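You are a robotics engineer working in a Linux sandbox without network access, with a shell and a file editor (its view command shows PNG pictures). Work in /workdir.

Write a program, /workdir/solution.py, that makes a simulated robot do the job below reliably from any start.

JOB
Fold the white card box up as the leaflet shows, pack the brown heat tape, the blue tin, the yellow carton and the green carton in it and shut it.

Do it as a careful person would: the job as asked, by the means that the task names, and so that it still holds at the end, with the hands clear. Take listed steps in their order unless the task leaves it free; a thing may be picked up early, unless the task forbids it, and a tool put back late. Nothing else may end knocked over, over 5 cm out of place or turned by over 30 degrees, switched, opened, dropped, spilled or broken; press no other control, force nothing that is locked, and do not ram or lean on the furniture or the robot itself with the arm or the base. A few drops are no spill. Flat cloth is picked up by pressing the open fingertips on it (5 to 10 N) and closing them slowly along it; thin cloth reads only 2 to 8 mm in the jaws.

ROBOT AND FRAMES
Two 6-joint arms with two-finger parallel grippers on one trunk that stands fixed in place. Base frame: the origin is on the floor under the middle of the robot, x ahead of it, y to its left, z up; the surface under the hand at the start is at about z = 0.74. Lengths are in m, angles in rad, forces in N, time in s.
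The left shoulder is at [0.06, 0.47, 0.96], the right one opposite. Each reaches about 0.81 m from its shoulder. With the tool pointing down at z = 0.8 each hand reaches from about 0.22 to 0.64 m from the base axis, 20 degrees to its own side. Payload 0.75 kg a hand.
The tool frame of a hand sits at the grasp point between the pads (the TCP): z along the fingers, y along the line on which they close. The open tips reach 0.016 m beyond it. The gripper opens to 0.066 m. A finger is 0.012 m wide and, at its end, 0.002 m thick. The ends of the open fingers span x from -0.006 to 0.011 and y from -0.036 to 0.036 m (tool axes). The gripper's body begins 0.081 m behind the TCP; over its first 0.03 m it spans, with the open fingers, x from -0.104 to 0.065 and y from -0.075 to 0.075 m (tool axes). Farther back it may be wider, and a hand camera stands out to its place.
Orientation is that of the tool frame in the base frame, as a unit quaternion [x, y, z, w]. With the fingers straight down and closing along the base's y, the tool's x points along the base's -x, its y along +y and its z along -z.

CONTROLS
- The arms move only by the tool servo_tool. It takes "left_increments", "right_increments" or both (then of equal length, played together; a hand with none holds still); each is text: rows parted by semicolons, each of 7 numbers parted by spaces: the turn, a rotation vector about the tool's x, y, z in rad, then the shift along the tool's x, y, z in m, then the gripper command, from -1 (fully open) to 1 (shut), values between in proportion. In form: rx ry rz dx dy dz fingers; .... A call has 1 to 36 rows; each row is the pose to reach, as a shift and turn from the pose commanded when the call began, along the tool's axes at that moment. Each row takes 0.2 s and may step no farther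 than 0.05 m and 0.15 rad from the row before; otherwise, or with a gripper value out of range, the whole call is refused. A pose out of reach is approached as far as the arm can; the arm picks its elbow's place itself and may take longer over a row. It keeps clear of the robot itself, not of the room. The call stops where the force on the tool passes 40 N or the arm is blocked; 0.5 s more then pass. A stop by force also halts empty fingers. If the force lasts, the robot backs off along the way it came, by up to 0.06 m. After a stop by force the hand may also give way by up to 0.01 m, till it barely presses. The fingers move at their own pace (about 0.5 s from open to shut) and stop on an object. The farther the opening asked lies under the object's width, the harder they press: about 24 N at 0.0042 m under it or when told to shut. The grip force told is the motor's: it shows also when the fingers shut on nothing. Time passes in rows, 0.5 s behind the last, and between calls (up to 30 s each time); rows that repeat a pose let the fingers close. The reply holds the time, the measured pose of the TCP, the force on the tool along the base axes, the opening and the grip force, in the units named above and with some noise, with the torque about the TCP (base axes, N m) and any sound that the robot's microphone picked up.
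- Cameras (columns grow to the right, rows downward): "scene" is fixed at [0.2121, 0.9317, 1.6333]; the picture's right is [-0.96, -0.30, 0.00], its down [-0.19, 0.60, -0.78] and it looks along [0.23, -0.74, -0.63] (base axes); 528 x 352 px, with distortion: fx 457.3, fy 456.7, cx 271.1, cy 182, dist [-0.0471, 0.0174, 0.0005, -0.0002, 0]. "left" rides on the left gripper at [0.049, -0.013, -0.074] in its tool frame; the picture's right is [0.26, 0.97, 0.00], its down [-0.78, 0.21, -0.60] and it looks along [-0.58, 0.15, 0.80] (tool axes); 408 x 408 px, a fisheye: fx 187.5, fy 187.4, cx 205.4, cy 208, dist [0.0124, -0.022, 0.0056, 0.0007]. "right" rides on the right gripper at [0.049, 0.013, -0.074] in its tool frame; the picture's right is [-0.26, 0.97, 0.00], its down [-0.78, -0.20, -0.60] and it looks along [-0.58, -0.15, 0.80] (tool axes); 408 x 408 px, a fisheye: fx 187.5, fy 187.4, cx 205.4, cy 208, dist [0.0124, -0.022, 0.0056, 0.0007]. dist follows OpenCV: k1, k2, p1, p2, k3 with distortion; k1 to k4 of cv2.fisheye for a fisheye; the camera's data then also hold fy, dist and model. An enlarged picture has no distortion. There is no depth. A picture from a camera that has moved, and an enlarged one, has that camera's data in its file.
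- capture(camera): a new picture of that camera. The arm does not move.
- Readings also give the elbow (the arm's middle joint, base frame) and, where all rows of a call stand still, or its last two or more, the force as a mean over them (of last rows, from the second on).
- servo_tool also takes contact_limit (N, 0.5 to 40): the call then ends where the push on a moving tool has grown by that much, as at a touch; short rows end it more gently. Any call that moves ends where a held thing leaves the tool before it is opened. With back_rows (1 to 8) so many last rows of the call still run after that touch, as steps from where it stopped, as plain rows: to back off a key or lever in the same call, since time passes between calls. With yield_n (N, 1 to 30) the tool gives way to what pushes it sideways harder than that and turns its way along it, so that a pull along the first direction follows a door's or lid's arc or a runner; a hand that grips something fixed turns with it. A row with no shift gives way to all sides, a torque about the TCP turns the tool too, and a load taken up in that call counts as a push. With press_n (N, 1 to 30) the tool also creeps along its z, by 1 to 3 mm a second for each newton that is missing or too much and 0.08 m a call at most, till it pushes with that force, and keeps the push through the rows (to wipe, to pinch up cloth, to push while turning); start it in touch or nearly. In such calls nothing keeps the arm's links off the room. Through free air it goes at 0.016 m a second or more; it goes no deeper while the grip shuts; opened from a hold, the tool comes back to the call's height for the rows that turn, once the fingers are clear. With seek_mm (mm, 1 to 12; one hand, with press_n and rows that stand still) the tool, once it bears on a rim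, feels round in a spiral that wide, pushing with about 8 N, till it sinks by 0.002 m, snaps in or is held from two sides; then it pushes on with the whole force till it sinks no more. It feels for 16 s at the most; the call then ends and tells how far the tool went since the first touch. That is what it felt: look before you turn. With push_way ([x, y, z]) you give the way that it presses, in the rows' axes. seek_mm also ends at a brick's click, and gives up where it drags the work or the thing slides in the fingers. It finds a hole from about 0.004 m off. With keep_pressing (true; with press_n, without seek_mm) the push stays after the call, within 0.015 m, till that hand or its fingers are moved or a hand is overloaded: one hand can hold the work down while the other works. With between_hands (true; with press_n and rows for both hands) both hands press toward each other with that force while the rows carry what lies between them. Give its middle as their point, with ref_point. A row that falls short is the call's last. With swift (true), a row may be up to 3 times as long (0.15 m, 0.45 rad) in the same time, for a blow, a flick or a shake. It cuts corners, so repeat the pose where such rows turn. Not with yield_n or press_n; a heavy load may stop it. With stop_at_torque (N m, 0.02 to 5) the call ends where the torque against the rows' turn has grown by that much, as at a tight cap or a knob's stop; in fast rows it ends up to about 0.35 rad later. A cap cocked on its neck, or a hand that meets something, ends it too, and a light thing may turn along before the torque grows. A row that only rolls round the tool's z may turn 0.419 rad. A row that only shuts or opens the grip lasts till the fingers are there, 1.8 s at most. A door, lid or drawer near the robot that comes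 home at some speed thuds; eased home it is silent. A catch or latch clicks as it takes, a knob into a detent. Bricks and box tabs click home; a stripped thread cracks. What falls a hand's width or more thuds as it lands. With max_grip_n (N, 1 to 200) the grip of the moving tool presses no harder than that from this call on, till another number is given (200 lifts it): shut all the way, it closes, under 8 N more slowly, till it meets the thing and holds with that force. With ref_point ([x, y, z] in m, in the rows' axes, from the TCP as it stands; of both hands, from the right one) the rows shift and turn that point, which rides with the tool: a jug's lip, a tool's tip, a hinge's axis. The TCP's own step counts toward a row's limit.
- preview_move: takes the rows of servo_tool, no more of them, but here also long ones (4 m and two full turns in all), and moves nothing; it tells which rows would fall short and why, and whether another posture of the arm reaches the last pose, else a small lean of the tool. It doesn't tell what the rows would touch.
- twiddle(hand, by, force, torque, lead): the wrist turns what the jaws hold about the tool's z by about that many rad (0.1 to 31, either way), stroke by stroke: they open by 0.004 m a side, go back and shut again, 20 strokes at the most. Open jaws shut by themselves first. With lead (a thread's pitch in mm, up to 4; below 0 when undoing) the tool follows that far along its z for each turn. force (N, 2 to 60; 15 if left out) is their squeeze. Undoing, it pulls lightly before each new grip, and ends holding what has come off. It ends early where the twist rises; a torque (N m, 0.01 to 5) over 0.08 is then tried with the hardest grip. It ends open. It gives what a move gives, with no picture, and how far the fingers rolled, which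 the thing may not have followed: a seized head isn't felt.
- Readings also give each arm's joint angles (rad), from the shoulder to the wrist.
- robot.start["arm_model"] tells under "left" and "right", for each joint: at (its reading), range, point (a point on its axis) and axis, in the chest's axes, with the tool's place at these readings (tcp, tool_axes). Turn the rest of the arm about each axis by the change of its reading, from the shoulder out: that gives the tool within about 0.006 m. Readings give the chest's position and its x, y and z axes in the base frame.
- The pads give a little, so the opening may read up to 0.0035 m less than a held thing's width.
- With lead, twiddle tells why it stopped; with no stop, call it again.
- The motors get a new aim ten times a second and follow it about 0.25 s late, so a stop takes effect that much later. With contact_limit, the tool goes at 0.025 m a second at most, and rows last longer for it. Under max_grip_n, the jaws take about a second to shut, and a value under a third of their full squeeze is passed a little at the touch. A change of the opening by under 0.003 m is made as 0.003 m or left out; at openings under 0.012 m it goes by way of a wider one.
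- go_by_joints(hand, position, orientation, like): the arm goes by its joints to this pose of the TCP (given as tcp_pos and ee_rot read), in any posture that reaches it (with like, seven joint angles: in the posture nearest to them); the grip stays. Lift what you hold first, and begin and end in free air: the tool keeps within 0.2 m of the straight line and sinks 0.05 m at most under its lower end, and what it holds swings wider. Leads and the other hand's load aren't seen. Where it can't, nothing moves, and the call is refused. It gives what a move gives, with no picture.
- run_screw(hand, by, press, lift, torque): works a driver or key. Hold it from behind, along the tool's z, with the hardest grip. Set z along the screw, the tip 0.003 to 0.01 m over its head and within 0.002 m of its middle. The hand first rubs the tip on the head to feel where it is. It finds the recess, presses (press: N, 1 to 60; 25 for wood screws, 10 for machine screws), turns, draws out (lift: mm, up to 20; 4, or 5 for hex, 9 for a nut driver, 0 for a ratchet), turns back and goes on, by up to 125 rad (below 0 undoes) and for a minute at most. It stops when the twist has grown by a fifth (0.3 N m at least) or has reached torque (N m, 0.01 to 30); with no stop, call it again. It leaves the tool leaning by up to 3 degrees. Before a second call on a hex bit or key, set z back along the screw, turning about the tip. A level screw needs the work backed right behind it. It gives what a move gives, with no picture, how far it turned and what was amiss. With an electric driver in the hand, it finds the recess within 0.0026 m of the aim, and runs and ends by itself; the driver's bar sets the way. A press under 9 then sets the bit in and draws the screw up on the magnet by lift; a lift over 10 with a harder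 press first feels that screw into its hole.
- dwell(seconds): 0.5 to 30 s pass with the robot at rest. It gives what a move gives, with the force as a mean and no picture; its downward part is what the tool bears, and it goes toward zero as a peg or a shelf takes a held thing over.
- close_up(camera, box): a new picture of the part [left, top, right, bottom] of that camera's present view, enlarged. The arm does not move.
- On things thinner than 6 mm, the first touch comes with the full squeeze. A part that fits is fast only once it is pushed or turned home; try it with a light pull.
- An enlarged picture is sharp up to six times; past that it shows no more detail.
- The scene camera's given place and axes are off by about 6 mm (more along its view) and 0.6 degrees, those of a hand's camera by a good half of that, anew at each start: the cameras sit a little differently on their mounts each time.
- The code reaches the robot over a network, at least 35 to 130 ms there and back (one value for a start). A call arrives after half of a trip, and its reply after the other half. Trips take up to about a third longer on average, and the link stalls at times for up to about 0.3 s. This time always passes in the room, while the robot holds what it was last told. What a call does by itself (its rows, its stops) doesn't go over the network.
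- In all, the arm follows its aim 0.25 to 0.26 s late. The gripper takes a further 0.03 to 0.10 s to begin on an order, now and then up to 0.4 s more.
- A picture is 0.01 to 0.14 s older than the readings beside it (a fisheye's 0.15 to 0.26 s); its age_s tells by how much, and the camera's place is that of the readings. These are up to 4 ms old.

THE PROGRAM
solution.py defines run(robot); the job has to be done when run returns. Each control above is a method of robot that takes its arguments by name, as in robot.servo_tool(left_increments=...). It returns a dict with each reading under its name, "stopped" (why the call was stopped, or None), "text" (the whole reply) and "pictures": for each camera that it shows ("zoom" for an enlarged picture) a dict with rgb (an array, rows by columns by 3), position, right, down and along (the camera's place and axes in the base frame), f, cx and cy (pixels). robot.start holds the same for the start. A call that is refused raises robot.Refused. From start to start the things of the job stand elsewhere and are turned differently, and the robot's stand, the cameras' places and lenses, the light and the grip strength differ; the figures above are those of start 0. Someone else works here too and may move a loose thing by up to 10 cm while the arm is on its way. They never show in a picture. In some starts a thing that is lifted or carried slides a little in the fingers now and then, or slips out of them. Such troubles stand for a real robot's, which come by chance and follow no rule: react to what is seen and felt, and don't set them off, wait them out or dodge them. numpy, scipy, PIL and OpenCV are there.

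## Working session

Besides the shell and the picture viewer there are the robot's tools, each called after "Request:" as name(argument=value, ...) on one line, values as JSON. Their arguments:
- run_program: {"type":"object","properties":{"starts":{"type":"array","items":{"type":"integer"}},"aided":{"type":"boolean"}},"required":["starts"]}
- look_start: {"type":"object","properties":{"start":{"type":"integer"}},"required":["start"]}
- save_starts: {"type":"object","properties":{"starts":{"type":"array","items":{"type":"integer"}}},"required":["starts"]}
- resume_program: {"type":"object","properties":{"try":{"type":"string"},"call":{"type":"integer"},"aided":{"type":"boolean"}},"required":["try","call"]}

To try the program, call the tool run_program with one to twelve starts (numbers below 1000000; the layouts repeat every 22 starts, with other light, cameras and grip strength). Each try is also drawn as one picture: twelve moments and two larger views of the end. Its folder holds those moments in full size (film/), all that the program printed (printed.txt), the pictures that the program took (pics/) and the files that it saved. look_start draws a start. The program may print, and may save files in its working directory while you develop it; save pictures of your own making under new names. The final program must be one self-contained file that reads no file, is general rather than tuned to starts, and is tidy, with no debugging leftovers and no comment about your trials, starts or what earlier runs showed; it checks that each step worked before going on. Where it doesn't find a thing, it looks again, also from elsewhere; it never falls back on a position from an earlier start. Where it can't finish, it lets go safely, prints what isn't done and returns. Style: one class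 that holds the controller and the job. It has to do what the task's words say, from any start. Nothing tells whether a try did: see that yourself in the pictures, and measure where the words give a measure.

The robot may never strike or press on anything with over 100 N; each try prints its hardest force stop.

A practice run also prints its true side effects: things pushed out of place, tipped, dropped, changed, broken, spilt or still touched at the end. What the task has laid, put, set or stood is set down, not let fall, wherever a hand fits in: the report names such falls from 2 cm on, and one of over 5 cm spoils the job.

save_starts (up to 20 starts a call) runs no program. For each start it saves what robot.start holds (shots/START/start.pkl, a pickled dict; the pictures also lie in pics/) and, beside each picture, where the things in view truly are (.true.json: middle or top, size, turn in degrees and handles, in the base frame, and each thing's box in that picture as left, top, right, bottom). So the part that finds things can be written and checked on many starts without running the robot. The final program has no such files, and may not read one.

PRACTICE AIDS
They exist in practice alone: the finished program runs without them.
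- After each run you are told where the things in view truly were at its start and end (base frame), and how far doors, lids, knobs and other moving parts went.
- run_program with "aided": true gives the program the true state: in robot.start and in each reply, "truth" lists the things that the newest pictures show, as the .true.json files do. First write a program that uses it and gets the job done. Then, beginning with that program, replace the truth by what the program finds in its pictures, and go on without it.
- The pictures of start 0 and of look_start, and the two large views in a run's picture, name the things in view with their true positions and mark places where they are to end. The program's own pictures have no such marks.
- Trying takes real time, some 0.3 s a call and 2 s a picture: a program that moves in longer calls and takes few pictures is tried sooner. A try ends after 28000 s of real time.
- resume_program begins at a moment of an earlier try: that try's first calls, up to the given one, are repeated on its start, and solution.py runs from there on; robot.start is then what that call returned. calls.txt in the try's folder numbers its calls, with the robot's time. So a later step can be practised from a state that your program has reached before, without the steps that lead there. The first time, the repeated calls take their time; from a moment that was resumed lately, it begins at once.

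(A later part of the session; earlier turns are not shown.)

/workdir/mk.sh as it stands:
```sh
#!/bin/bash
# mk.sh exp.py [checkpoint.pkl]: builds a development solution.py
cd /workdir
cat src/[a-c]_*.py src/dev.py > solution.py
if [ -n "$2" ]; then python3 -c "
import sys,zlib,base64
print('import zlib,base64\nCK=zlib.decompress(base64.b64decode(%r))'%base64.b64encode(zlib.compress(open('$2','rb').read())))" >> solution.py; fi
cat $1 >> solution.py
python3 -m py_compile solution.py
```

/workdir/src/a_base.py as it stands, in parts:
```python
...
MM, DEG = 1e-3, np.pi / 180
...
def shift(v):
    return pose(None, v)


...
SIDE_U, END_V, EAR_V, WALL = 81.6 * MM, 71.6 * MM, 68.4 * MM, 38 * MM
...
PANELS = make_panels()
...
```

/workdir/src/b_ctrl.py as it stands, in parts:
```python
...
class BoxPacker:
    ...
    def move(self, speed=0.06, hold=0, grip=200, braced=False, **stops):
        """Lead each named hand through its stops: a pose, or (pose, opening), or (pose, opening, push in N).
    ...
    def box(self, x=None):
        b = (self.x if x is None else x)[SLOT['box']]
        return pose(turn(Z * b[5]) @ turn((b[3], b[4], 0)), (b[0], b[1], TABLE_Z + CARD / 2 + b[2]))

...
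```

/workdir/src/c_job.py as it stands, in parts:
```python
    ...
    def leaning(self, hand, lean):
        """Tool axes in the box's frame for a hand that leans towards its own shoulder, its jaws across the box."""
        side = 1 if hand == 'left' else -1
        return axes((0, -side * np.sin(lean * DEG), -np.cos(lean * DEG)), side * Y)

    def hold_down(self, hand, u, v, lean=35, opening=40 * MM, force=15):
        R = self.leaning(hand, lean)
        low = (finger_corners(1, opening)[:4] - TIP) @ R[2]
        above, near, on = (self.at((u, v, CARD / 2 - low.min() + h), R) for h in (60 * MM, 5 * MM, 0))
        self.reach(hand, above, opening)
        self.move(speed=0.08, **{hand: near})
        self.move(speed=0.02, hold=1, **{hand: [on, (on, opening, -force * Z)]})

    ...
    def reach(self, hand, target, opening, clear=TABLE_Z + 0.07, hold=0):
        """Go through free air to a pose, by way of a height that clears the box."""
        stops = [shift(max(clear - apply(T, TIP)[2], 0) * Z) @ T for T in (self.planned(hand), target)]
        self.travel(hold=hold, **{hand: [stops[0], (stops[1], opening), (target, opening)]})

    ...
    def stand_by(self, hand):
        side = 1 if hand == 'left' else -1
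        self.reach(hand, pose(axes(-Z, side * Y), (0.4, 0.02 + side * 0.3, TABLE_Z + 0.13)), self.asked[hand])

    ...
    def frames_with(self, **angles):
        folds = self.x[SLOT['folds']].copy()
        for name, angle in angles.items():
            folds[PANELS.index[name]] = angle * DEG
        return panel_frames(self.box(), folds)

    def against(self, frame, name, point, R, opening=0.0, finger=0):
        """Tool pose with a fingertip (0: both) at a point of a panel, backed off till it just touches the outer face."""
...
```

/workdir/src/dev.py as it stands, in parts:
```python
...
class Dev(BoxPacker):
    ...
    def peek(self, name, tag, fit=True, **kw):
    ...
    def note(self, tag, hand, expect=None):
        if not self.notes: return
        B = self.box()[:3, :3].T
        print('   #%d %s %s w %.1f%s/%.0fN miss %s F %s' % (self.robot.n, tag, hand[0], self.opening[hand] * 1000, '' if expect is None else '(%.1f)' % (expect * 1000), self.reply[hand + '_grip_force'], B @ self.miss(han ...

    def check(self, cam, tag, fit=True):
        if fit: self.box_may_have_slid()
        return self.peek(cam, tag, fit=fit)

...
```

```bash
cd /workdir; cat src/c_job.py; cat src/dev.py; cat exp/e16.py; ls runs/035_start7
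```

```text
    # ------------------------------------------------------------ holding the box down

    def at(self, tip, R):
        """Tool pose with the middle of the fingertips at a point; both given in the box's frame."""
        return self.box() @ pose(R, np.asarray(tip, float) - R @ TIP)

    def leaning(self, hand, lean):
        """Tool axes in the box's frame for a hand that leans towards its own shoulder, its jaws across the box."""
        side = 1 if hand == 'left' else -1
        return axes((0, -side * np.sin(lean * DEG), -np.cos(lean * DEG)), side * Y)

    def hold_down(self, hand, u, v, lean=35, opening=40 * MM, force=15):
        R = self.leaning(hand, lean)
        low = (finger_corners(1, opening)[:4] - TIP) @ R[2]
        above, near, on = (self.at((u, v, CARD / 2 - low.min() + h), R) for h in (60 * MM, 5 * MM, 0))
        self.reach(hand, above, opening)
        self.move(speed=0.08, **{hand: near})
        self.move(speed=0.02, hold=1, **{hand: [on, (on, opening, -force * Z)]})

    def let_go(self, hand, rise=60 * MM):
        self.play({hand: [(self.plan[hand], self.asked[hand], self.push[hand] * t) for t in (0.6, 0.3, 0)]})
        self.move(speed=0.1, **{hand: shift(rise * Z) @ self.planned(hand)})

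    def planned(self, hand):
        return self.true_tool(hand, self.plan[hand])[0]

    def reach(self, hand, target, opening, clear=TABLE_Z + 0.07, hold=0):
        """Go through free air to a pose, by way of a height that clears the box."""
        stops = [shift(max(clear - apply(T, TIP)[2], 0) * Z) @ T for T in (self.planned(hand), target)]
        self.travel(hold=hold, **{hand: [stops[0], (stops[1], opening), (target, opening)]})

    # ------------------------------------------------------------ working at a crease

    def crease(self, name, along=0.0, towards=Y, lean=0.0):
        """A frame on a panel's crease: x leads out over the flat panel, z is the inner side of the panel it hangs on.

        The hand's camera is to be on the side of the box's direction `towards`, and the hand leans that way."""
        i = PANELS.index[name]
        way = PANELS.way[i]
        frame = self.frames()[PANELS.parent[i]] @ pose(np.c_[way, np.cross(Z, way), Z], PANELS.pivot[i])
        facing = np.sign(frame[:3, 1] @ self.box()[:3, :3] @ towards)
        return SimpleNamespace(frame=frame @ shift(facing * along * Y), outer=facing, inner=-facing,
                               upright=axes((0, -facing * np.sin(lean * DEG), -np.cos(lean * DEG)), facing * Y))

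    def footed(self, crease, roll, opening, finger, out, height):
        """Tool pose rolled over the crease, with one fingertip this far out from it and this high."""
        R = turn(-Y * roll * DEG) @ crease.upright
        place = out * X - R @ (TIP + finger * opening / 2 * Y)
        place[2] = height - (finger_corners(finger, opening)[:4] @ R[2]).min()
        return crease.frame @ pose(R, place)

    def ease(self, hand):
        """Take the push and the squeeze off a hand where it stands."""
        opening = self.opening[hand] + 2 * MM
        self.play({hand: [(self.plan[hand], opening, self.push[hand] * t) for t in (1, 0.6, 0.3, 0)]})

    def lever_up(self, hand, crease, width, start, high=33):
        """One stroke: a finger pins the card inside the crease, the other grips the panel's rim and rolls it up."""
        inset, low = 9 * MM, -3.3
        squeeze, press = 16, -16 * Z

        def rim(roll, angle):
            corner = turn(-Y * angle * DEG) @ (width, 0, -CARD / 2) - (-inset, 0, CARD / 2)
            across, _, up = turn(Y * roll * DEG) @ corner
            return across - 0.095 * max(up, 0), up

        def stroke(roll):
            angles = np.arange(roll, roll + 90)
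            opening = rim(roll, angles[np.argmin([abs(rim(roll, a)[1] - rim(low, start)[1]) for a in angles])])[0]
            return self.footed(crease, roll, opening - MM, crease.inner, -inset, CARD / 2), opening - 8 * MM, press

        opening = rim(low, start)[0]
        outside = opening - inset
        self.reach(hand, self.footed(crease, -7, opening, crease.outer, outside + 4 * MM, 15 * MM), opening)
        self.move(speed=0.02, hold=1, **{hand: [
            self.footed(crease, -7, opening, crease.outer, outside + 4 * MM, -CARD / 2),
            self.footed(crease, -6, opening, crease.outer, outside - MM, -CARD / 2),
            (self.footed(crease, low, opening, crease.inner, -inset - MM, CARD / 2), opening, press)]})
        self.play({hand: [(self.plan[hand], opening - 8 * MM, press)]}, hold=3, max_grip_n=squeeze)
        self.note('squeezed', hand, opening)
        try:
            self.move(speed=0.07, grip=squeeze, **{hand: [stroke(roll) for roll in np.linspace(0, high, 8)]})
            self.note('top', hand, stroke(high)[1] + 8 * MM)
        except Stopped as e:
            print('   stopped', e)
        wide = width + inset + 8 * MM
        self.ease(hand)
        self.move(speed=0.1, hold=2, **{hand: [
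            (self.footed(crease, high - 5, wide, crease.inner, -inset - 2 * MM, 4 * MM), wide),
            self.footed(crease, 0, wide, crease.inner, -inset - 2 * MM, 25 * MM)]})

    def swing(self, hand, crease, links, shapes, torque, opening=50 * MM):
        """Carry a raised panel's rim round with the pad of the outer finger, through these angles of its creases."""
        roll, depth = -10, 8 * MM

        def stop(angles, back=0.0, effort=1.0):
            headings = np.cumsum(angles) * DEG
            ways = np.c_[np.cos(headings), 0 * headings, np.sin(headings)]
            normal = np.cross(ways[-1], Y)
            rim = links @ ways - normal * CARD / 2
            slant = max(headings[-1], (84.4 + roll) * DEG)
            dip = min(depth, (rim[2] + CARD / 2 - 0.5 * MM) / np.sin(slant))
            out, _, height = rim - dip * np.array([np.cos(slant), 0, np.sin(slant)])
            bent = np.clip((angles[0] - shapes[0][0]) / 100, 0, 1)
            force = normal * torque * np.sqrt(bent) / (np.sum(links) - depth) - ways[-1] * np.interp(headings[-1] / DEG, (35, 70), (3, 0))
            return self.footed(crease, roll, opening, crease.outer, out + back, height), opening, effort * crease.frame[:3, :3] @ force

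        first = stop(shapes[0], 6 * MM, 0)
        self.move(speed=0.08, **{hand: [(shift(20 * MM * Z) @ first[0], opening), first]})
        self.move(speed=0.04, hold=2, braced=True, **{hand: [stop(shapes[0], 0, 0)] + [stop(angles) for angles in shapes]})
        return stop

    def stand_by(self, hand):
        side = 1 if hand == 'left' else -1
        self.reach(hand, pose(axes(-Z, side * Y), (0.4, 0.02 + side * 0.3, TABLE_Z + 0.13)), self.asked[hand])

    def fold_over(self, hand, name, width, angle, torque, hold, lever, **how):
        """Fold a panel that lies on the table, so far past upright that it springs back to about upright."""
        other = HANDS[hand == 'left']
        for _ in range(5):
            if self.fold(name) > 8 * DEG:
                break
            self.lever_up(hand, self.crease(name, **lever), width, max(self.fold(name) / DEG, 0))
            self.expect(name, 12, 8)
            self.check(hand, 'levered')
        crease = self.crease(name, **how)
        self.move(speed=0.1, **{hand: self.footed(crease, -10, 50 * MM, crease.outer, width + 6 * MM, 30 * MM)})
        self.hold_down(other, **hold)
        stop = self.swing(hand, crease, np.array([width]), np.linspace(self.fold(name) / DEG, angle, 13)[:, None], torque)
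        self.note('swung', hand)
        self.settle(hand, within=1.5 * MM)
        self.take(self.robot.dwell(seconds=8))
        self.note('settled', hand)
        self.check(hand, 'over', fit=False)
        self.trim[hand] *= 0
        rest = 0.58 * angle
        clear = stop([rest], 8 * MM, 0)[0]
        self.move(speed=0.06, hold=2, braced=True, **{hand: [stop([a], 0, 0.3) for a in np.linspace(angle, rest, 5)] + [clear, shift(30 * MM * Z) @ clear]})
        self.expect(name, rest, 8)
        self.check(hand, 'rest')
        self.let_go(other)
        self.stand_by(other)

    # ------------------------------------------------------------ pushing at a panel that stands free

    def frames_with(self, **angles):
        folds = self.x[SLOT['folds']].copy()
        for name, angle in angles.items():
            folds[PANELS.index[name]] = angle * DEG
        return panel_frames(self.box(), folds)

    def against(self, frame, name, point, R, opening=0.0, finger=0):
        """Tool pose with a fingertip (0: both) at a point of a panel, backed off till it just touches the outer face."""
        tool = pose(R, apply(frame, (*point, 0)) - R @ (TIP + finger * opening / 2 * Y))
        rings = np.array([finger_corners(side, opening).reshape(4, 4, 3) for side in ((finger,) if finger else (1, -1))])
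        t = np.linspace(0, 1, 27)[:, None, None, None]
        points = apply(inv(frame) @ tool, (rings[:, 0] + t * (rings[:, 1] - rings[:, 0])).reshape(-1, 3))
        depth = points[covers(PANELS.index[name], points, MM), 2].max() + CARD / 2
        return shift(-depth * frame[:3, 2]) @ tool

    def fold_ear(self, hand, name, angle=158, lean=15):
        i, R = PANELS.index[name], self.box()[:3, :3] @ self.leaning(hand, lean)
        side, opening = np.sign(PANELS.pivot[i, 0]), 24 * MM
        point = (side * (SIDE_U + 10 * MM), PANELS.way[i, 1] * (EAR_V + 34 * MM))
        finger = side * np.sign(R[:, 1] @ self.box()[:3, 0])

        def stop(a, back=0.0, force=0.0):
            frame = self.frames_with(**{name: a})[i]
            return shift(-back * frame[:3, 2]) @ self.against(frame, name, point, R, opening, finger), opening, force * frame[:3, 2]

        start, rest = self.fold(name) / DEG, 0.65 * (angle - 16)
        first = stop(start, 7 * MM)[0]
        self.reach(hand, shift(38 * MM * Z) @ first, opening)
        self.move(speed=0.06, hold=2, **{hand: [first] + [stop(a, 0, 1.2) for a in np.linspace(start, angle, 14)]})
        self.note('ear', hand)
        self.check(hand, 'over', fit=False)
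        last = stop(rest, 10 * MM)[0]
        self.move(speed=0.07, hold=2, **{hand: [stop(a) for a in np.linspace(angle, rest, 5)] + [last, shift(40 * MM * Z) @ last]})
        self.expect(name, rest, 8)
        self.check(hand, 'rest')

    def square_side(self, hand, name, lean):
        i, R = PANELS.index[name], self.box()[:3, :3] @ self.leaning(hand, lean)
        point = (np.sign(PANELS.pivot[i, 0]) * (SIDE_U + 26 * MM), 0.04)

        def stop(a, back=0.0, force=0.0):
            frame = self.frames_with(**{name: a})[i]
            return shift(-back * frame[:3, 2]) @ self.against(frame, name, point, R), 0, force * frame[:3, 2]

        start = self.fold(name) / DEG
        first = stop(start, 6 * MM)[0]
        self.reach(hand, shift(25 * MM * Z) @ first, 0)
        self.move(speed=0.04, hold=8, **{hand: [first] + [stop(a, 0, 2) for a in np.linspace(start, 95, 4)]})
        self.check(hand, 'pushed', fit=False)
        self.move(speed=0.05, hold=2, **{hand: [first, shift(30 * MM * Z) @ first]})
        self.check(hand, 'squared')

    # ------------------------------------------------------------ the front wall

    def raise_front(self):
        hand, how = 'left', dict(towards=-X)
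        for _ in range(5):
            if self.fold('top') + self.fold('inner') > 8 * DEG:
                break
            self.lever_up(hand, self.crease('top', **how), 41.8 * MM, max((self.fold('top') + self.fold('inner')) / DEG, 0), high=36)
            self.expect('top', 2, 2)
            self.expect('inner', 18, 8)
            self.check(hand, 'levered')
        crease = self.crease('front', **how)
        self.move(speed=0.1, left=self.footed(crease, -10, 50 * MM, crease.outer, 86 * MM, 30 * MM))
        self.hold_down('right', 0, -0.05, lean=40, opening=25 * MM)
        start = np.array([self.fold(name) / DEG for name in ('front', 'top', 'inner')])
        shapes = np.linspace(start, (89, 11, 38), 14)
        stop = self.swing(hand, crease, np.array([38.1, 6.7, 35.1]) * MM, shapes, 0.16, opening=40 * MM)
        self.note('swung', hand)
        self.check(hand, 'over', fit=False)
        clear = stop((45, 3, 23), 10 * MM, 0)[0]
        self.move(speed=0.08, hold=2, braced=True, left=[stop(a, 0, 0.3) for a in np.linspace(shapes[-1], (45, 3, 23), 5)] + [clear, shift(25 * MM * Z) @ clear])
        for name, angle in (('front', 45), ('top', 3), ('inner', 23)):
            self.expect(name, angle, 6)
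        self.check(hand, 'rest')

    def roll_front(self):
        hand, i = 'left', PANELS.index['inner']
        crease = self.crease('front', towards=-X)
        R = crease.frame[:3, :3] @ crease.upright

        def stop(angles, clear, force, back=0.0):
            """The inner finger on the inner wall; the outer one stays this far outside the front wall."""
            frame = self.frames_with(front=angles[0], top=angles[1], inner=angles[2])[i]
            place = shift(-back * frame[:3, 2]) @ self.against(frame, 'inner', (0, 0.141), R, 0, crease.inner)
            opening = max(CARD / 2 + clear - apply(inv(crease.frame) @ place, TIP)[0], 2 * MM)
            return place @ shift(crease.outer * opening / 2 * Y), opening, force * frame[:3, 2]

        start = [self.fold(name) / DEG for name in ('front', 'top', 'inner')]
        first = stop(start, 15 * MM, 0, 8 * MM)
        self.move(speed=0.08, left=[(shift(30 * MM * Z) @ first[0], first[1]), first])
        path = [stop(a, 15 * MM, 2) for a in np.linspace(start, (87, 11, 40), 6)]
        path += [stop(a, 15 * MM, 4) for a in np.linspace((87, 11, 40), (87, 20, 90), 5)[1:]]
        self.move(speed=0.05, hold=1, braced=True, left=path)
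        self.note('down', hand); self.check(hand, 'down', fit=False)
        for a, clear, force in (((87, 30, 110), 12, 6), ((89, 32, 112), 0, 5), ((90, 42, 118), 0, 0), ((90, 60, 112), 0, 0), ((90, 80, 100), 0, 0)):
            self.move(speed=0.02, hold=1, left=[stop(a, clear * MM, force)])
            self.note(a, hand); self.check(hand, 'pinch', fit=False)
        self.play({hand: [(self.plan[hand], 3 * MM, 0 * Z)]}, hold=2)
        self.note('shut', hand); self.check(hand, 'shut', fit=False)
        self.jaws(left=30 * MM)
        self.move(speed=0.06, hold=2, left=shift(60 * MM * Z) @ self.planned(hand))
        self.check(hand, 'rest')


# ================================================================ development only
import pickle, os
np.set_printoptions(precision=1, suppress=True, linewidth=200, floatmode='fixed')
TRUE_NAMES = {'front wall': 'front', 'wall top': 'top', 'inner wall': 'inner', 'back wall': 'back', 'lid': 'lid', 'lid flap': 'flap',
              'left side': 'side+', 'right side': 'side-', 'left front ear': 'front ear+', 'right front ear': 'front ear-',
              'left back ear': 'back ear+', 'right back ear': 'back ear-', 'left lid wing': 'wing+', 'right lid wing': 'wing-'}


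class Counter:
    def __init__(self, robot, n=0):
        self._r, self.n = robot, n
        self.start, self.Refused = robot.start, robot.Refused

    def __getattr__(self, k):
        def f(**kw):
            self.n += 1
            return getattr(self._r, k)(**kw)
        return f


class Dev(BoxPacker):
    verbose = False

    def truth(self, reply=None):
        out = {}
        for t in (reply or self.seen).get('truth') or []:
            n = t['name'].replace('white card box ', '')
            if n in TRUE_NAMES: out[TRUE_NAMES[n]] = t['now']
            if t['name'] == 'white card box': out['box'] = t
        return out

    def use_truth(self, reply=None, spread=2):
        t = self.truth(reply)
        for n, a in t.items():
            if n != 'box': self.expect(n, a, spread if abs(a) > .5 else 0.3)
        return t

    def overlay(self, view, tag):
        k = 2 if view.fisheye else 1
        im = cv2.resize(view.rgb[:, :, ::-1], None, fx=k, fy=k, interpolation=cv2.INTER_CUBIC)
        if hasattr(view, 'hit'):
            for p, hit, free in zip(view.pixels, view.hit, view.free):
                if free: cv2.circle(im, tuple(int(round((c + .5) * k - .5)) for c in p), 1, (0, 200, 0) if hit else (0, 0, 255), -1)
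        cv2.imwrite('o%03d_%s.jpg' % (self.robot.n, tag), im)

    def report(self, tag, share=None):
        t = self.truth(); b = self.x[SLOT['box']]
        s = '#%d %s %.0f %.0f %.0f' % (self.robot.n, tag, b[0] * 1000, b[1] * 1000, b[5] / DEG)
        if 'box' in t:
            c = t['box']['centre']; yaw = wrap((t['box']['yaw'] - 180) * DEG)
            if np.linalg.norm(b[:2] - c[:2]) > .0028 or abs(yaw - b[5]) > 1.5 * DEG or t['box']['tilt']: s += ' (T %.0f %.0f %.0f tilt %s)' % (c[0] * 1000, c[1] * 1000, yaw / DEG, t['box']['tilt'])
        if share is not None: s += ' fit %.2f' % share
        for n in PANELS.names[1:]:
            a = t.get(n, self.fold(n) / DEG); said = self.__dict__.setdefault('said', {})
            off = n in t and abs(self.fold(n) / DEG - a) > 3
            if abs(a - said.get(n, 0)) > 1.4 or off:
                s += ' | %s %s%.0f' % (n, '%.0f/T' % (self.fold(n) / DEG) if off else '' if n in t else '~', a); said[n] = a
        print(s)

    def zoom(self, point=(0, 0, 0.01), half=0.09):
        view = self.scene_view
        p = apply(self.box(), point); c = self.camera(view)
        u, v = project(view, c, p); k = view.f[0] * half / np.linalg.norm(p - c[:3, 3])
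        return self.picture('scene', [max(0, u - 1.5 * k), max(0, v - k), min(527, u + 1.5 * k), min(351, v + k)])

    def peek(self, name, tag, fit=True, **kw):
        view = self.zoom(**kw) if name == 'scene' else self.picture(name)
        t = self.use_truth()
        share = None
        if fit:
            if 'box' in t and np.linalg.norm(self.x[:2] - t['box']['centre'][:2]) > 0.003:
                self.forget(SLOT['box'][[0, 1, 5]], [*t['box']['centre'][:2], wrap((t['box']['yaw'] - 180) * DEG)], [.002, .002, .02])
            share = self.fit_box(view)
        self.overlay(view, tag); self.report(tag, share)
        return view

    def after_call(self, aims):
        if self.verbose:
            B = self.box()
            print('  #%d' % self.robot.n, *['%s tip %s miss %s w %.1f/%.0fN F %s' % (h[0], apply(inv(B) @ self.tool(h), TIP) * 1000, B[:3, :3].T @ self.miss(h) * 1000, self.opening[h] * 1000, self.reply[h + '_grip_force'], B[:3, :3].T @ self.reply[h + '_force']) for h in aims])
        for line in self.reply['text'].split('\n'):
            if any(w in line for w in ('sound', 'click', 'thud', 'heard', 'short')): print('  #%d' % self.robot.n, line[:200])

    def save(self, tag):
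        d = {k: v for k, v in self.__dict__.items() if k not in ('robot', 'seen')}
        pickle.dump((self.robot.n, d), open('ck_%s.pkl' % tag, 'wb')); print('CHECKPOINT', tag, 'call', self.robot.n)

    @classmethod
    def load(cls, robot, path):
        n, d = pickle.loads(path) if isinstance(path, bytes) else pickle.load(open(path, 'rb'))
        self = cls.__new__(cls); self.__dict__.update(d); self.robot = Counter(robot, n); self.seen = {}
        return self

    notes = True

    def note(self, tag, hand, expect=None):
        if not self.notes: return
        B = self.box()[:3, :3].T
        print('   #%d %s %s w %.1f%s/%.0fN miss %s F %s' % (self.robot.n, tag, hand[0], self.opening[hand] * 1000, '' if expect is None else '(%.1f)' % (expect * 1000), self.reply[hand + '_grip_force'], B @ self.miss(hand) * 1000, B @ self.reply[hand + '_force']))

    def check(self, cam, tag, fit=True):
        if fit: self.box_may_have_slid()
        return self.peek(cam, tag, fit=fit)

    def calibrate_with_truth(self):
        self.seen = self.robot.start
        t = self.truth()['box']
        self.forget(SLOT['box'][[0, 1, 5]], [*t['centre'][:2], wrap((t['yaw'] - 180) * DEG)], [.01, .01, .03])
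        self.scene_view = self.prepare('scene', self.robot.start['pictures']['scene'])
        down = axes(-Z, -X)
        for h, s in (('left', 1), ('right', -1)):
            o = HANDS[h == 'left']
            c = self.box()[:3, 3]
            base = np.array([c[0] - 0.03, c[1] if s > 0 else min(c[1] - 0.1, 0), 0.83])
            self.move(speed=0.2, hold=2, **{o: pose(down, (0.3, -s * 0.3, 0.98)), h: pose(down, base)})
            print('fingers', h, self.fit_fingers(h, self.picture(h, [110, 110, 310, 310])), self.x[SLOT[h + ' mount']][:3] * 1000)
            for k, (yaw, tilt, d) in enumerate(((0, (0, 0), (0, 0, 0)), (-1.4 * s, (-.5 * s, -.5), (.06, 0, -.02)), (0.6 * s, (-.5 * s, .4), (-.05, 0, -.02)))):
                if k: self.move(speed=0.2, hold=2, **{h: pose(turn((*tilt, 0)) @ turn(Z * yaw) @ down, base + d)})
                self.peek(h, 'cal')


def run(robot):
    import traceback
    j = Dev.load(robot, CK) if 'CK' in globals() else Dev(Counter(robot)); j.verbose = False
    try:
        job(j)
    except Trouble:
        print(traceback.format_exc()[-400:])
    j.save('end')
def job(j):
    j.notes = False
    for hand, end, v in (('right', 'back', .045), ('left', 'front', -.045)):
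        j.stand_by(hand)
        j.hold_down(OTHER[hand], 0, v, lean=36 if hand == 'left' else 25, force=10, opening=.025)
        for s in '+-':
            j.fold_ear(hand, end + ' ear' + s, lean=18 if s == '+' else 10)
        if hand == 'left':
            for s in '-+': j.square_side(hand, 'side' + s, lean=18 if s == '+' else 10)
        j.let_go(OTHER[hand])
    j.save('ears')
    if min(j.fold('front ear+'), j.fold('front ear-')) < 1: return
    j.stand_by('right')
    j.raise_front(); j.save('raised'); j.notes = True
    j.roll_front()
    j.let_go('right')
calls.txt
ck_ears.pkl
ck_end.pkl
ck_raised.pkl
film
film.png
o073_over.jpg
o075_rest.jpg
o078_over.jpg
o080_rest.jpg
o089_over.jpg
o091_rest.jpg
o094_over.jpg
o096_rest.jpg
o099_pushed.jpg
o101_squared.jpg
o104_pushed.jpg
o106_squared.jpg
o116_levered.jpg
o123_over.jpg
o125_rest.jpg
o128_down.jpg
o130_pinch.jpg
o132_pinch.jpg
o134_pinch.jpg
o136_pinch.jpg
o138_pinch.jpg
o140_shut.jpg
o143_rest.jpg
pics
printed.txt
solution.py
```

```bash
cd /workdir; cat runs/035_start7/printed.txt | tail -40; cd runs/035_start7; python3 ../../dev/mont.py 3 0.62 o125_rest.jpg o128_down.jpg o130_pinch.jpg o134_pinch.jpg o138_pinch.jpg o143_rest.jpg; ls tmp 2>/dev/null; cat ../../dev/mont.py
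```

```text
#73 over 388 52 -4 | side+ 79 | back ear+ 160
#75 rest 388 53 -4 fit 0.68 | side+ 75 | back ear+ 84
#78 over 388 53 -4 | side- 78 | back ear- 165
#80 rest 389 54 -4 fit 0.78 | side- 73 | back ear- 87
#89 over 389 54 -4 | side+ 78 | front ear+ 162
#91 rest 389 54 -4 fit 0.72 | front ear+ 86 | front ear- ~1
#94 over 389 54 -4 (T 394 48 -4 tilt 0) | side- 82 | front ear- 126
#96 rest 395 48 -5 fit 0.75 | front ear- 67
#99 pushed 395 48 -5 | side- 93
#101 squared 395 47 -4 fit 0.77 | side- 82
#104 pushed 395 47 -4 | side+ 92 | front ear- ~68
#106 squared 394 48 -4 fit 0.61 | side+ 84 | front ear- 67
CHECKPOINT ears call 108
#116 levered 393 45 -4 fit 0.88 | top 3 | inner 9
#123 over 393 45 -4 | front 91 | top 15 | inner 24 | side- 73 | front ear+ 97 | front ear- 94
#125 rest 394 44 -4 fit 0.67 | front 46 | top 5 | inner 12 | front ear+ 86 | front ear- 71
CHECKPOINT raised call 125
   #127 down l w 39.6/0N miss [-3.2 -3.2  4.9] F [-3.1 -1.9 13.9]
#128 down 394 44 -4 | front 92 | top 16 | inner 75 | side+ 82 | front ear+ 99 | front ear- 94
   #129 (87, 30, 110) l w 32.5/2N miss [-3.0 -4.8 12.9] F [-5.7 -4.4 21.1]
#130 pinch 394 44 -4 | front 88 | top 14 | inner 88 | front ear+ 89 | front ear- 89
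   #131 (89, 32, 112) l w 24.1/15N miss [-2.6 -2.1 13.4] F [-9.3  1.7 20.7]
#132 pinch 394 44 -4 | inner 93 | side- 75
   #133 (90, 42, 118) l w 20.6/16N miss [-2.3 -5.0 16.7] F [-5.5  4.2 23.0]
#134 pinch 394 44 -4 | front 92 | inner 95 | side- 76 | front ear+ 99 | front ear- 93
   #135 (90, 60, 112) l w 18.7/28N miss [-1.8 -5.7 18.9] F [-8.3  4.7 25.9]
#136 pinch 394 44 -4 | inner 100 | front ear+ 95
   #137 (90, 80, 100) l w 16.6/33N miss [-1.5 -6.2 21.5] F [-6.3  3.1 30.9]
#138 pinch 394 44 -4 | top 12 | inner 104 | side- 78 | front ear- 92
   #139 shut l w 13.3/22N miss [-0.6 -5.0 21.5] F [-7.0  5.7 30.6]
#140 shut 394 44 -4 | inner 110 | side- 80 | front ear+ 93
#143 rest 394 42 -5 fit 0.78 | front 51 | top 10 | inner 64 | front ear+ 86 | front ear- 79
CHECKPOINT end call 145
(1012, 1518, 3)
import sys,cv2,glob,numpy as np,os
# mont.py cols scale files...   -> tmp/m.png
cols=int(sys.argv[1]); sc=float(sys.argv[2]); fs=sys.argv[3:]
ims=[]
for f in fs:
    im=cv2.imread(f); im=cv2.resize(im,None,fx=sc,fy=sc,interpolation=cv2.INTER_AREA if sc<1 else cv2.INTER_CUBIC)
    cv2.putText(im,os.path.basename(f)[:-4],(3,14),0,0.5,(0,255,255),1); ims.append(im)
H=max(i.shape[0] for i in ims); W=max(i.shape[1] for i in ims)
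out=np.zeros((H*((len(ims)+cols-1)//cols),W*cols,3),np.uint8)
for k,i in enumerate(ims): out[k//cols*H:k//cols*H+i.shape[0],k%cols*W:k%cols*W+i.shape[1]]=i
cv2.imwrite('/workdir/tmp/m.png',out); print(out.shape)
```

View /workdir/tmp/m.png

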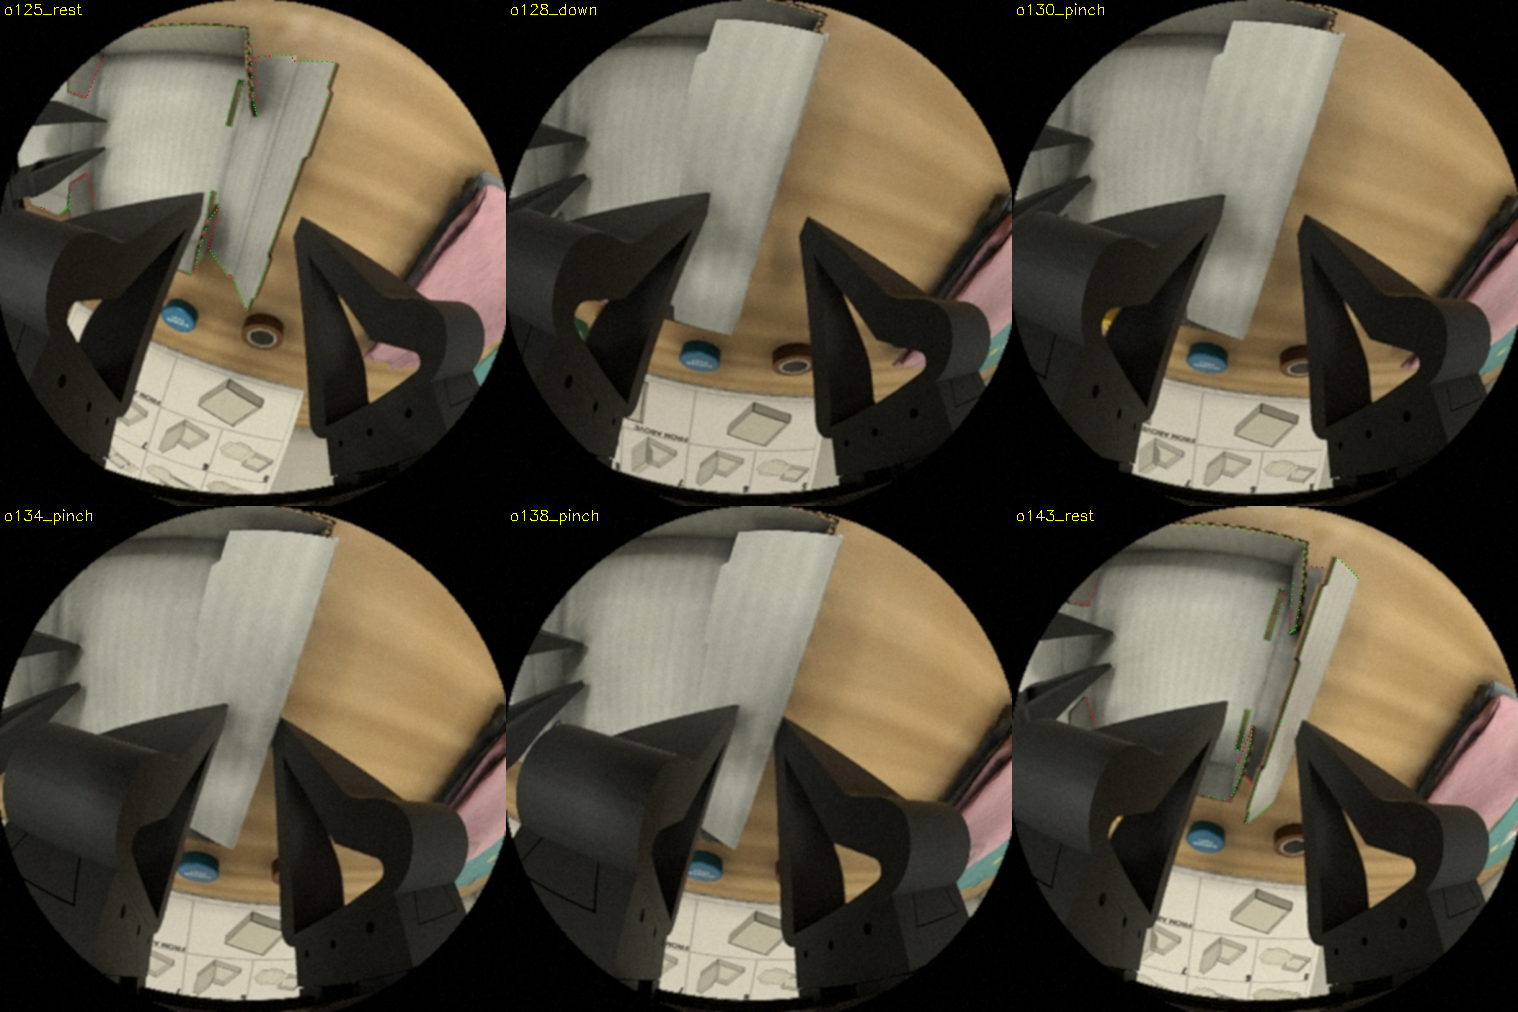

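```bash
cd /workdir/runs/035_start7; python3 ../../dev/mont.py 3 0.62 o078_over.jpg o089_over.jpg o091_rest.jpg o094_over.jpg o096_rest.jpg o106_squared.jpg; sed -n 85,100p calls.txt | cut -c1-200
```

```text
(1012, 1518, 3)
85 172.8 s servo_tool
86 174.3 s servo_tool
87 176.3 s servo_tool
88 181.0 s servo_tool
89 181.1 s capture
90 184.0 s servo_tool
91 184.1 s capture
92 186.1 s servo_tool
93 190.8 s servo_tool
94 190.9 s capture
95 193.7 s servo_tool
96 193.8 s capture
97 195.4 s servo_tool
98 199.2 s servo_tool
99 199.4 s capture
100 201.6 s servo_tool
```

View /workdir/tmp/m.png

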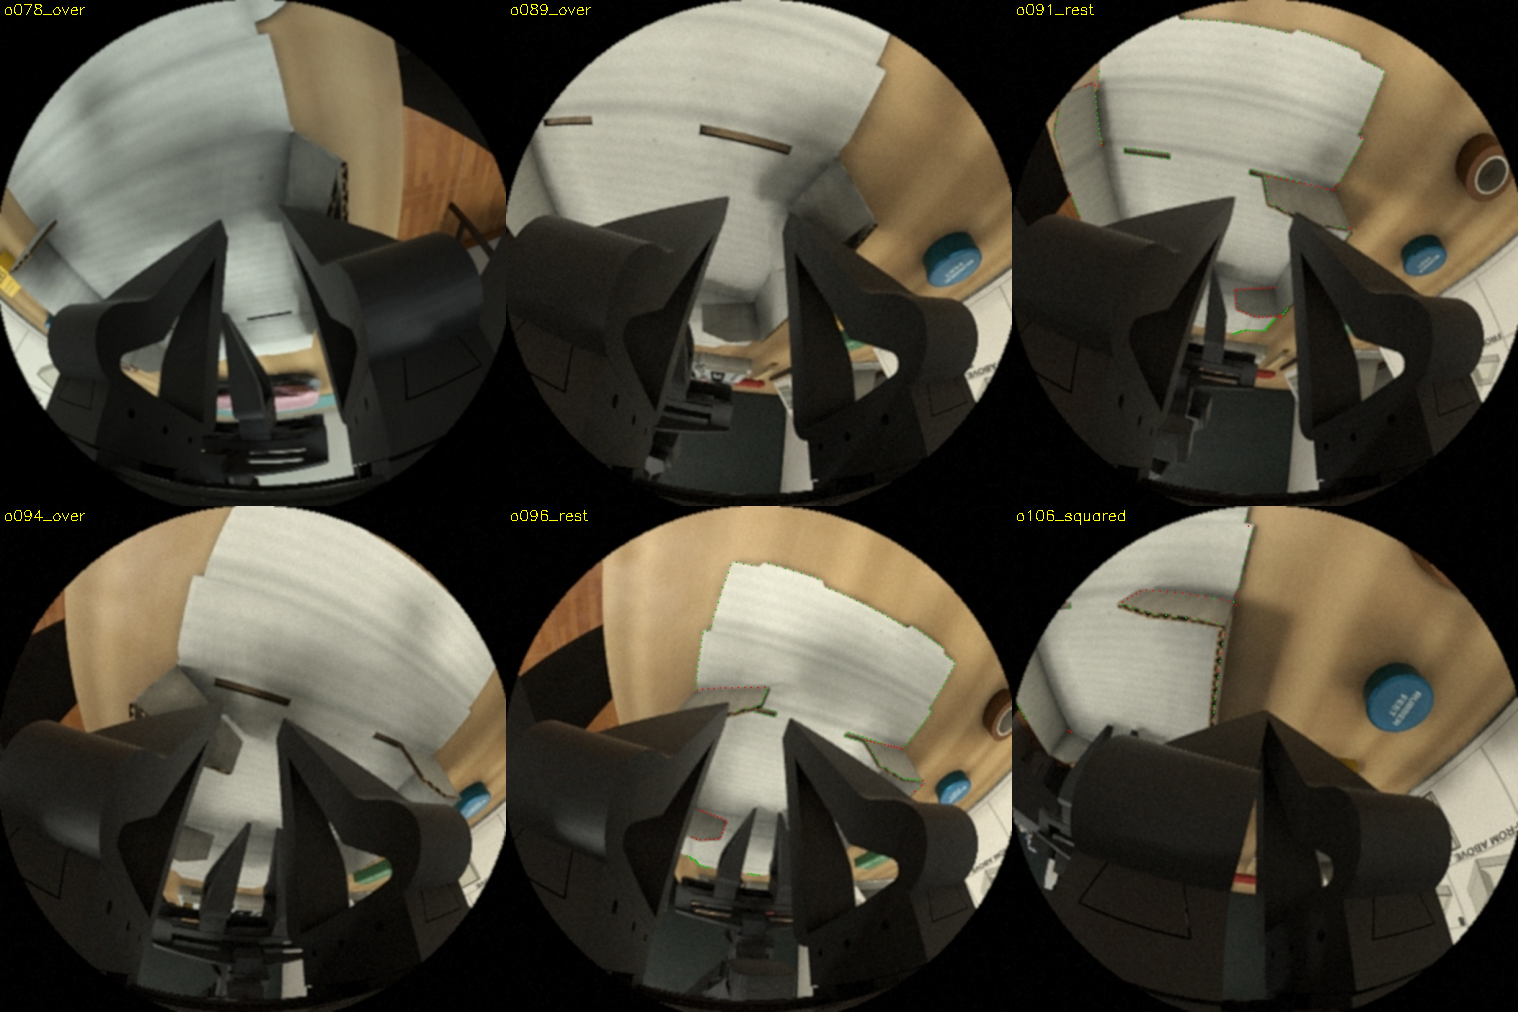

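```bash
cd /workdir; cat > exp/e17.py <<'EOF'
def job(j):
    hand='left'
    j.stand_by(hand)
    j.hold_down('right', 0, -.045, lean=36, force=10, opening=.025)
    j.note('hold','right')
    name='front ear-'; lean=10; angle=158
    self=j
    i, R = PANELS.index[name], self.box()[:3, :3] @ self.leaning(hand, lean)
    side, opening = np.sign(PANELS.pivot[i, 0]), 24 * MM
    point = (side * (SIDE_U + 10 * MM), PANELS.way[i, 1] * (EAR_V + 34 * MM))
    finger = side * np.sign(R[:, 1] @ self.box()[:3, 0])
    def stop(a, back=0.0, force=0.0):
        frame = self.frames_with(**{name: a})[i]
        return shift(-back * frame[:3, 2]) @ self.against(frame, name, point, R, opening, finger), opening, force * frame[:3, 2]
    first = stop(0, 7 * MM)[0]
    self.reach(hand, shift(38 * MM * Z) @ first, opening)
    self.move(speed=0.06, hold=2, left=first); j.note('first', hand); j.check(hand,'first',fit=False)
    s0 = j.x.copy()
    for a0,a1 in ((0,40),(40,80),(80,105),(105,130),(130,158)):
        j.x = s0.copy()
        self.move(speed=0.06, hold=2, left=[stop(a, 0, 1.2) for a in np.linspace(a0, a1, 4)[1:]])
        j.note(a1, hand); j.note(a1,'right'); j.check(hand,'ear',fit=False)
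    j.peek('scene','s',fit=False, point=(0,0,.08), half=.14)
EOF
./mk.sh exp/e17.py runs/034_start7/ck_sides.pkl
```

```text
(no output)
```

Request:
resume_program(try="034_start7", call=66, aided=true)

```text
start 7: the program ran to its end; ended at 160 s after 18 calls; force stops 0; side effects: spares box is still touched; spares box right front ear is still touched; picture: runs/036_start7/film.png
truly, at the start (base frame, m): white card box middle [0.401, 0.051, 0.741], turned 175.0 degrees; brown heat tape middle [0.572, 0.182, 0.748], turned -19.0 degrees; white card box inside top [0.401, 0.05, 0.743], turned 175.0 degrees; blue tin middle [0.584, 0.081, 0.748], turned -91.0 degrees; yellow carton middle [0.565, -0.011, 0.748], turned -175.0 degrees; green carton middle [0.591, -0.101, 0.748], turned 74.0 degrees; white card box right lid wing middle [0.295, -0.119, 0.741], turned to 0.0 degrees (shut 90.0, open 0.0); white card box lid middle [0.386, -0.124, 0.741], turned to 0.0 degrees (shut 90.0, open 0.0); white card box lid flap middle [0.379, -0.205, 0.741], turned to 0.0 degrees (shut 90.0, open 0.0); white card box right back ear middle [0.293, -0.03, 0.741], turned to 0.0 degrees (shut 90.0, open 0.0); white card box back wall middle [0.393, -0.039, 0.741], turned to -0.0 degrees (shut 90.0, open 0.0); brass thumb nut middle [0.325, -0.313, 0.773], turned -90.0 degrees; white card box right front ear middle [0.309, 0.151, 0.741], turned to 0.0 degrees (shut 90.0, open 0.0); white card box left lid wing middle [0.476, -0.135, 0.741], turned to 0.0 degrees (shut 90.0, open 0.0); white card box wall top middle [0.411, 0.164, 0.741], turned to 0.0 degrees (shut 90.0, open 0.0); white card box front wall middle [0.409, 0.142, 0.741], turned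 to -0.0 degrees (shut 90.0, open 0.0)
truly, at the end (base frame, m): white card box middle [0.395, 0.045, 0.741], turned 175.0 degrees; brown heat tape middle [0.572, 0.182, 0.748], turned -19.0 degrees; white card box inside top [0.395, 0.043, 0.743], turned 175.0 degrees; blue tin middle [0.584, 0.081, 0.748], turned -91.0 degrees; yellow carton middle [0.565, -0.011, 0.748], turned -175.0 degrees; green carton middle [0.591, -0.101, 0.748], turned 74.0 degrees; white card box right front ear middle [0.336, 0.107, 0.763], turned to 118.4 degrees (shut 90.0, open 0.0); white card box back wall middle [0.387, -0.046, 0.742], turned to 0.4 degrees (shut 90.0, open 0.0); white card box front wall middle [0.402, 0.135, 0.742], turned to 0.4 degrees (shut 90.0, open 0.0); white card box wall top middle [0.404, 0.157, 0.742], turned to -0.0 degrees (shut 90.0, open 0.0); white card box right side middle [0.311, 0.052, 0.76], turned to 81.5 degrees (shut 90.0, open 0.0); white card box inner wall middle [0.406, 0.179, 0.742], turned to -0.0 degrees (shut 90.0, open 0.0); white card box right back ear middle [0.303, -0.038, 0.76], turned to -1.0 degrees (shut 90.0, open 0.0); white card box left back ear middle [0.471, -0.052, 0.76], turned to -1.5 degrees (shut 90.0, open 0.0); white card box left side middle [0.478, 0.038, 0.76], turned to 83.6 degrees (shut 90.0, open 0.0); white card box lid middle [0.38, -0.131, 0.742], turned to -0.4 degrees (shut 90.0, open 0.0)
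truly, parts that move: white card box right lid wing turns from 90 (shut) to 0 (open) degrees: 0 at the start, 0 to 0 on the way, 0 at the end; white card box lid turns from 90 (shut) to 0 (open) degrees: 0 at the start, -0.4 to 0 on the way, -0.4 at the end; white card box lid flap turns from 90 (shut) to 0 (open) degrees: 0 at the start, 0 to 0 on the way, 0 at the end; white card box right back ear turns from 90 (shut) to 0 (open) degrees: 0 at the start, -1 to 0 on the way, -1 at the end; white card box back wall turns from 90 (shut) to 0 (open) degrees: -0 at the start, -0 to 0.4 on the way, 0.4 at the end; white card box right front ear turns from 90 (shut) to 0 (open) degrees: 0 at the start, -1 to 118.4 on the way, 118.4 at the end; white card box left lid wing turns from 90 (shut) to 0 (open) degrees: 0 at the start, 0 to 0 on the way, 0 at the end; white card box wall top turns from 90 (shut) to 0 (open) degrees: 0 at the start, 0 to 0 on the way, -0 at the end
#73 first 388 52 -4
#75 ear 388 52 -4 | side- 86 | front ear- 34
#77 ear 388 52 -4 | front ear- 82
#79 ear 388 52 -4 | side- 88 | front ear- 111
#81 ear 388 52 -4 (T 391 49 -4 tilt 0) | side- 85 | front ear- 113
#83 ear 388 52 -4 (T 395 45 -5 tilt 0) | side- 82 | front ear- 118
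#84 s 388 52 -4 (T 395 45 -5 tilt 0)
CHECKPOINT end call 84
```

```bash
cd /workdir/runs/036_start7; python3 ../../dev/mont.py 3 0.62 o075_ear.jpg o077_ear.jpg o079_ear.jpg o081_ear.jpg o083_ear.jpg o084_s.jpg; cd /workdir; cat dev/off.py
```

```text
(1012, 1518, 3)
"""offline(start, box) -> a Dev whose moves are only checked for reach and clearance. usage: exec(open('dev/off.py').read())"""
import glob, pickle
exec(''.join(open(f).read() for f in sorted(glob.glob('/workdir/src/[a-c]_*.py'))) + open('/workdir/src/dev.py').read())
from scipy.spatial import ConvexHull, cKDTree
def _box(x, y, z, step=5):
    g = np.array(np.meshgrid(*[np.linspace(a, b, int((b - a) / step) + 2) for a, b in (x, y, z)])).reshape(3, -1).T
    lo, hi = g.min(0), g.max(0)
    return g[((g == lo) | (g == hi)).any(1)] * MM
BODY = {'rail': _box((-22, 22), (-75, 75), (-110, -81)), 'dummy': _box((-106, -55), (-22, 22), (-135, -84)), 'cam': _box((30, 65), (-25, 25), (-100, -66)), 'palm': _box((-40, 40), (-40, 40), (-230, -110))}
def hand_points(opening):
    out = dict(BODY)
    for s in (1, -1):
        r = finger_corners(s, opening).reshape(4, 4, 3); pts = []
        for a, b in zip(r, r[1:]):
            for t in np.linspace(0, 1, 14):
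                c = a + t * (b - a)
                for i, k in ((0, 1), (1, 3), (3, 2), (2, 0)): pts += [c[i] + w * (c[k] - c[i]) for w in (0, .25, .5, .75)]
        out['f%+d' % s] = np.array(pts)
    return out
class Off(Dev):
    quiet = False; talk = True
    def play(self, routes, hold=0, **options):
        import inspect
        worst = {}
        def see(k, d, what):
            if k not in worst or d < worst[k][0]: worst[k] = (d, what)
        n = max(len(r) for r in routes.values()); self.rows += n + hold; self.robot.n += 1
        for k in range(n):
            for h, rows in routes.items():
                self.plan[h], self.asked[h], self.push[h] = rows[min(k, len(rows) - 1)]
                self.q[h], self.opening[h] = self.plan[h], max(self.asked[h], 0)
                T, _, pts = forward(self.arm[h], self.q[h])
                self.elbow = min(self.elbow, self.q[h][2]); see('wristbend', abs(self.q[h][4]) / DEG * MM, h[0]); see('elbow', self.q[h][2] / DEG * MM, h[0])
            if self.quiet or (k % 2 and k < n - 1): continue
            P = {h: {n_: apply(self.tool(h), p) for n_, p in hand_points(self.opening[h]).items()} for h in HANDS}
            names = {h: np.concatenate([[n_] * len(p) for n_, p in P[h].items()]) for h in HANDS}
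            A = {h: np.concatenate(list(P[h].values())) for h in HANDS}
            d, i = cKDTree(A['left']).query(A['right'], distance_upper_bound=.06); m = d.argmin()
            if d[m] < 1: see('hands', d[m], names['left'][i[m]] + '/' + names['right'][m])
            for h in routes:
                for n_ in BODY:
                    see('table', P[h][n_][:, 2].min() - TABLE_Z, h[0] + n_)
                    low = P[h][n_][P[h][n_][:, 2] < .842]
                    if len(low): see('stand', low[:, 0].min() - .172, h[0] + n_)
                    for i_, F in enumerate(self.frames()):
                        p = apply(inv(F), P[h][n_]); o = PANELS.outward[i_]
                        e = np.maximum((p[:, :2] @ o.T - (PANELS.outline[i_] * o).sum(1)).max(1), 0)
                        see('box', np.hypot(e, p[:, 2]).min(), h[0] + n_ + '/' + PANELS.names[i_])
        lim = {'hands': 30, 'table': 30, 'stand': 20, 'box': 15, 'wristbend': 15, 'elbow': 35}
        bad = ['%s %.0f %s' % (k, d * 1000, w) for k, (d, w) in worst.items() if d * 1000 < lim[k]]
        for k, (d, w) in worst.items():
            if k not in self.worst or d < self.worst[k][0]: self.worst[k] = (d, w, inspect.stack()[2].function)
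        if bad and self.talk: print('  ', [f.function for f in inspect.stack()[1:4]][::-1], inspect.stack()[2].lineno, '; '.join(bad))
    def take(self, r):
        if r is not None: Dev.take(self, r)
    def note(self, *a, **k): pass
    def settle(self, *a, **k): pass
    def check(self, cam, tag, fit=True): pass
    def peek(self, *a, **k): pass
    def save(self, tag):
        if self.talk: print('--', tag, 'calls', self.robot.n, 'rows', self.rows)
def offline(start=7, box=(.39, .06, -5)):
    j = Off(Counter(SimpleNamespace(start=pickle.load(open('/workdir/shots/%d/start.pkl' % start, 'rb')), Refused=Exception, dwell=lambda **k: None)))
    j.x[SLOT['box'][[0, 1, 5]]] = box[0], box[1], box[2] * DEG
    j.rows, j.elbow, j.worst = 0, 9, {}
    for h, s in (('left', 1), ('right', -1)):
        j.q[h] = j.joints_for(h, pose(axes(-Z, s * Y), (0.3, s * 0.3, 0.98))); j.start_from_rest(h)
    return j
def scan(fn, boxes, folds={}, quiet=False):
    for b in boxes:
        j = offline(7, b); j.talk = False; j.quiet = quiet
        for n, a in folds.items(): j.expect(n, a, 1)
        try: fn(j); end = 'ok'
        except Trouble as e:
            import traceback; end = 'FAIL ' + '>'.join(f.name for f in traceback.extract_tb(e.__traceback__)[1:])
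        lim = {'hands': 30, 'table': 30, 'stand': 20, 'box': 15, 'wristbend': 25, 'elbow': 45}
        print(b, end, '; '.join('%s %.0f %s@%s' % (k, d * 1000, w, f) for k, (d, w, f) in j.worst.items() if d * 1000 < lim[k]))
```

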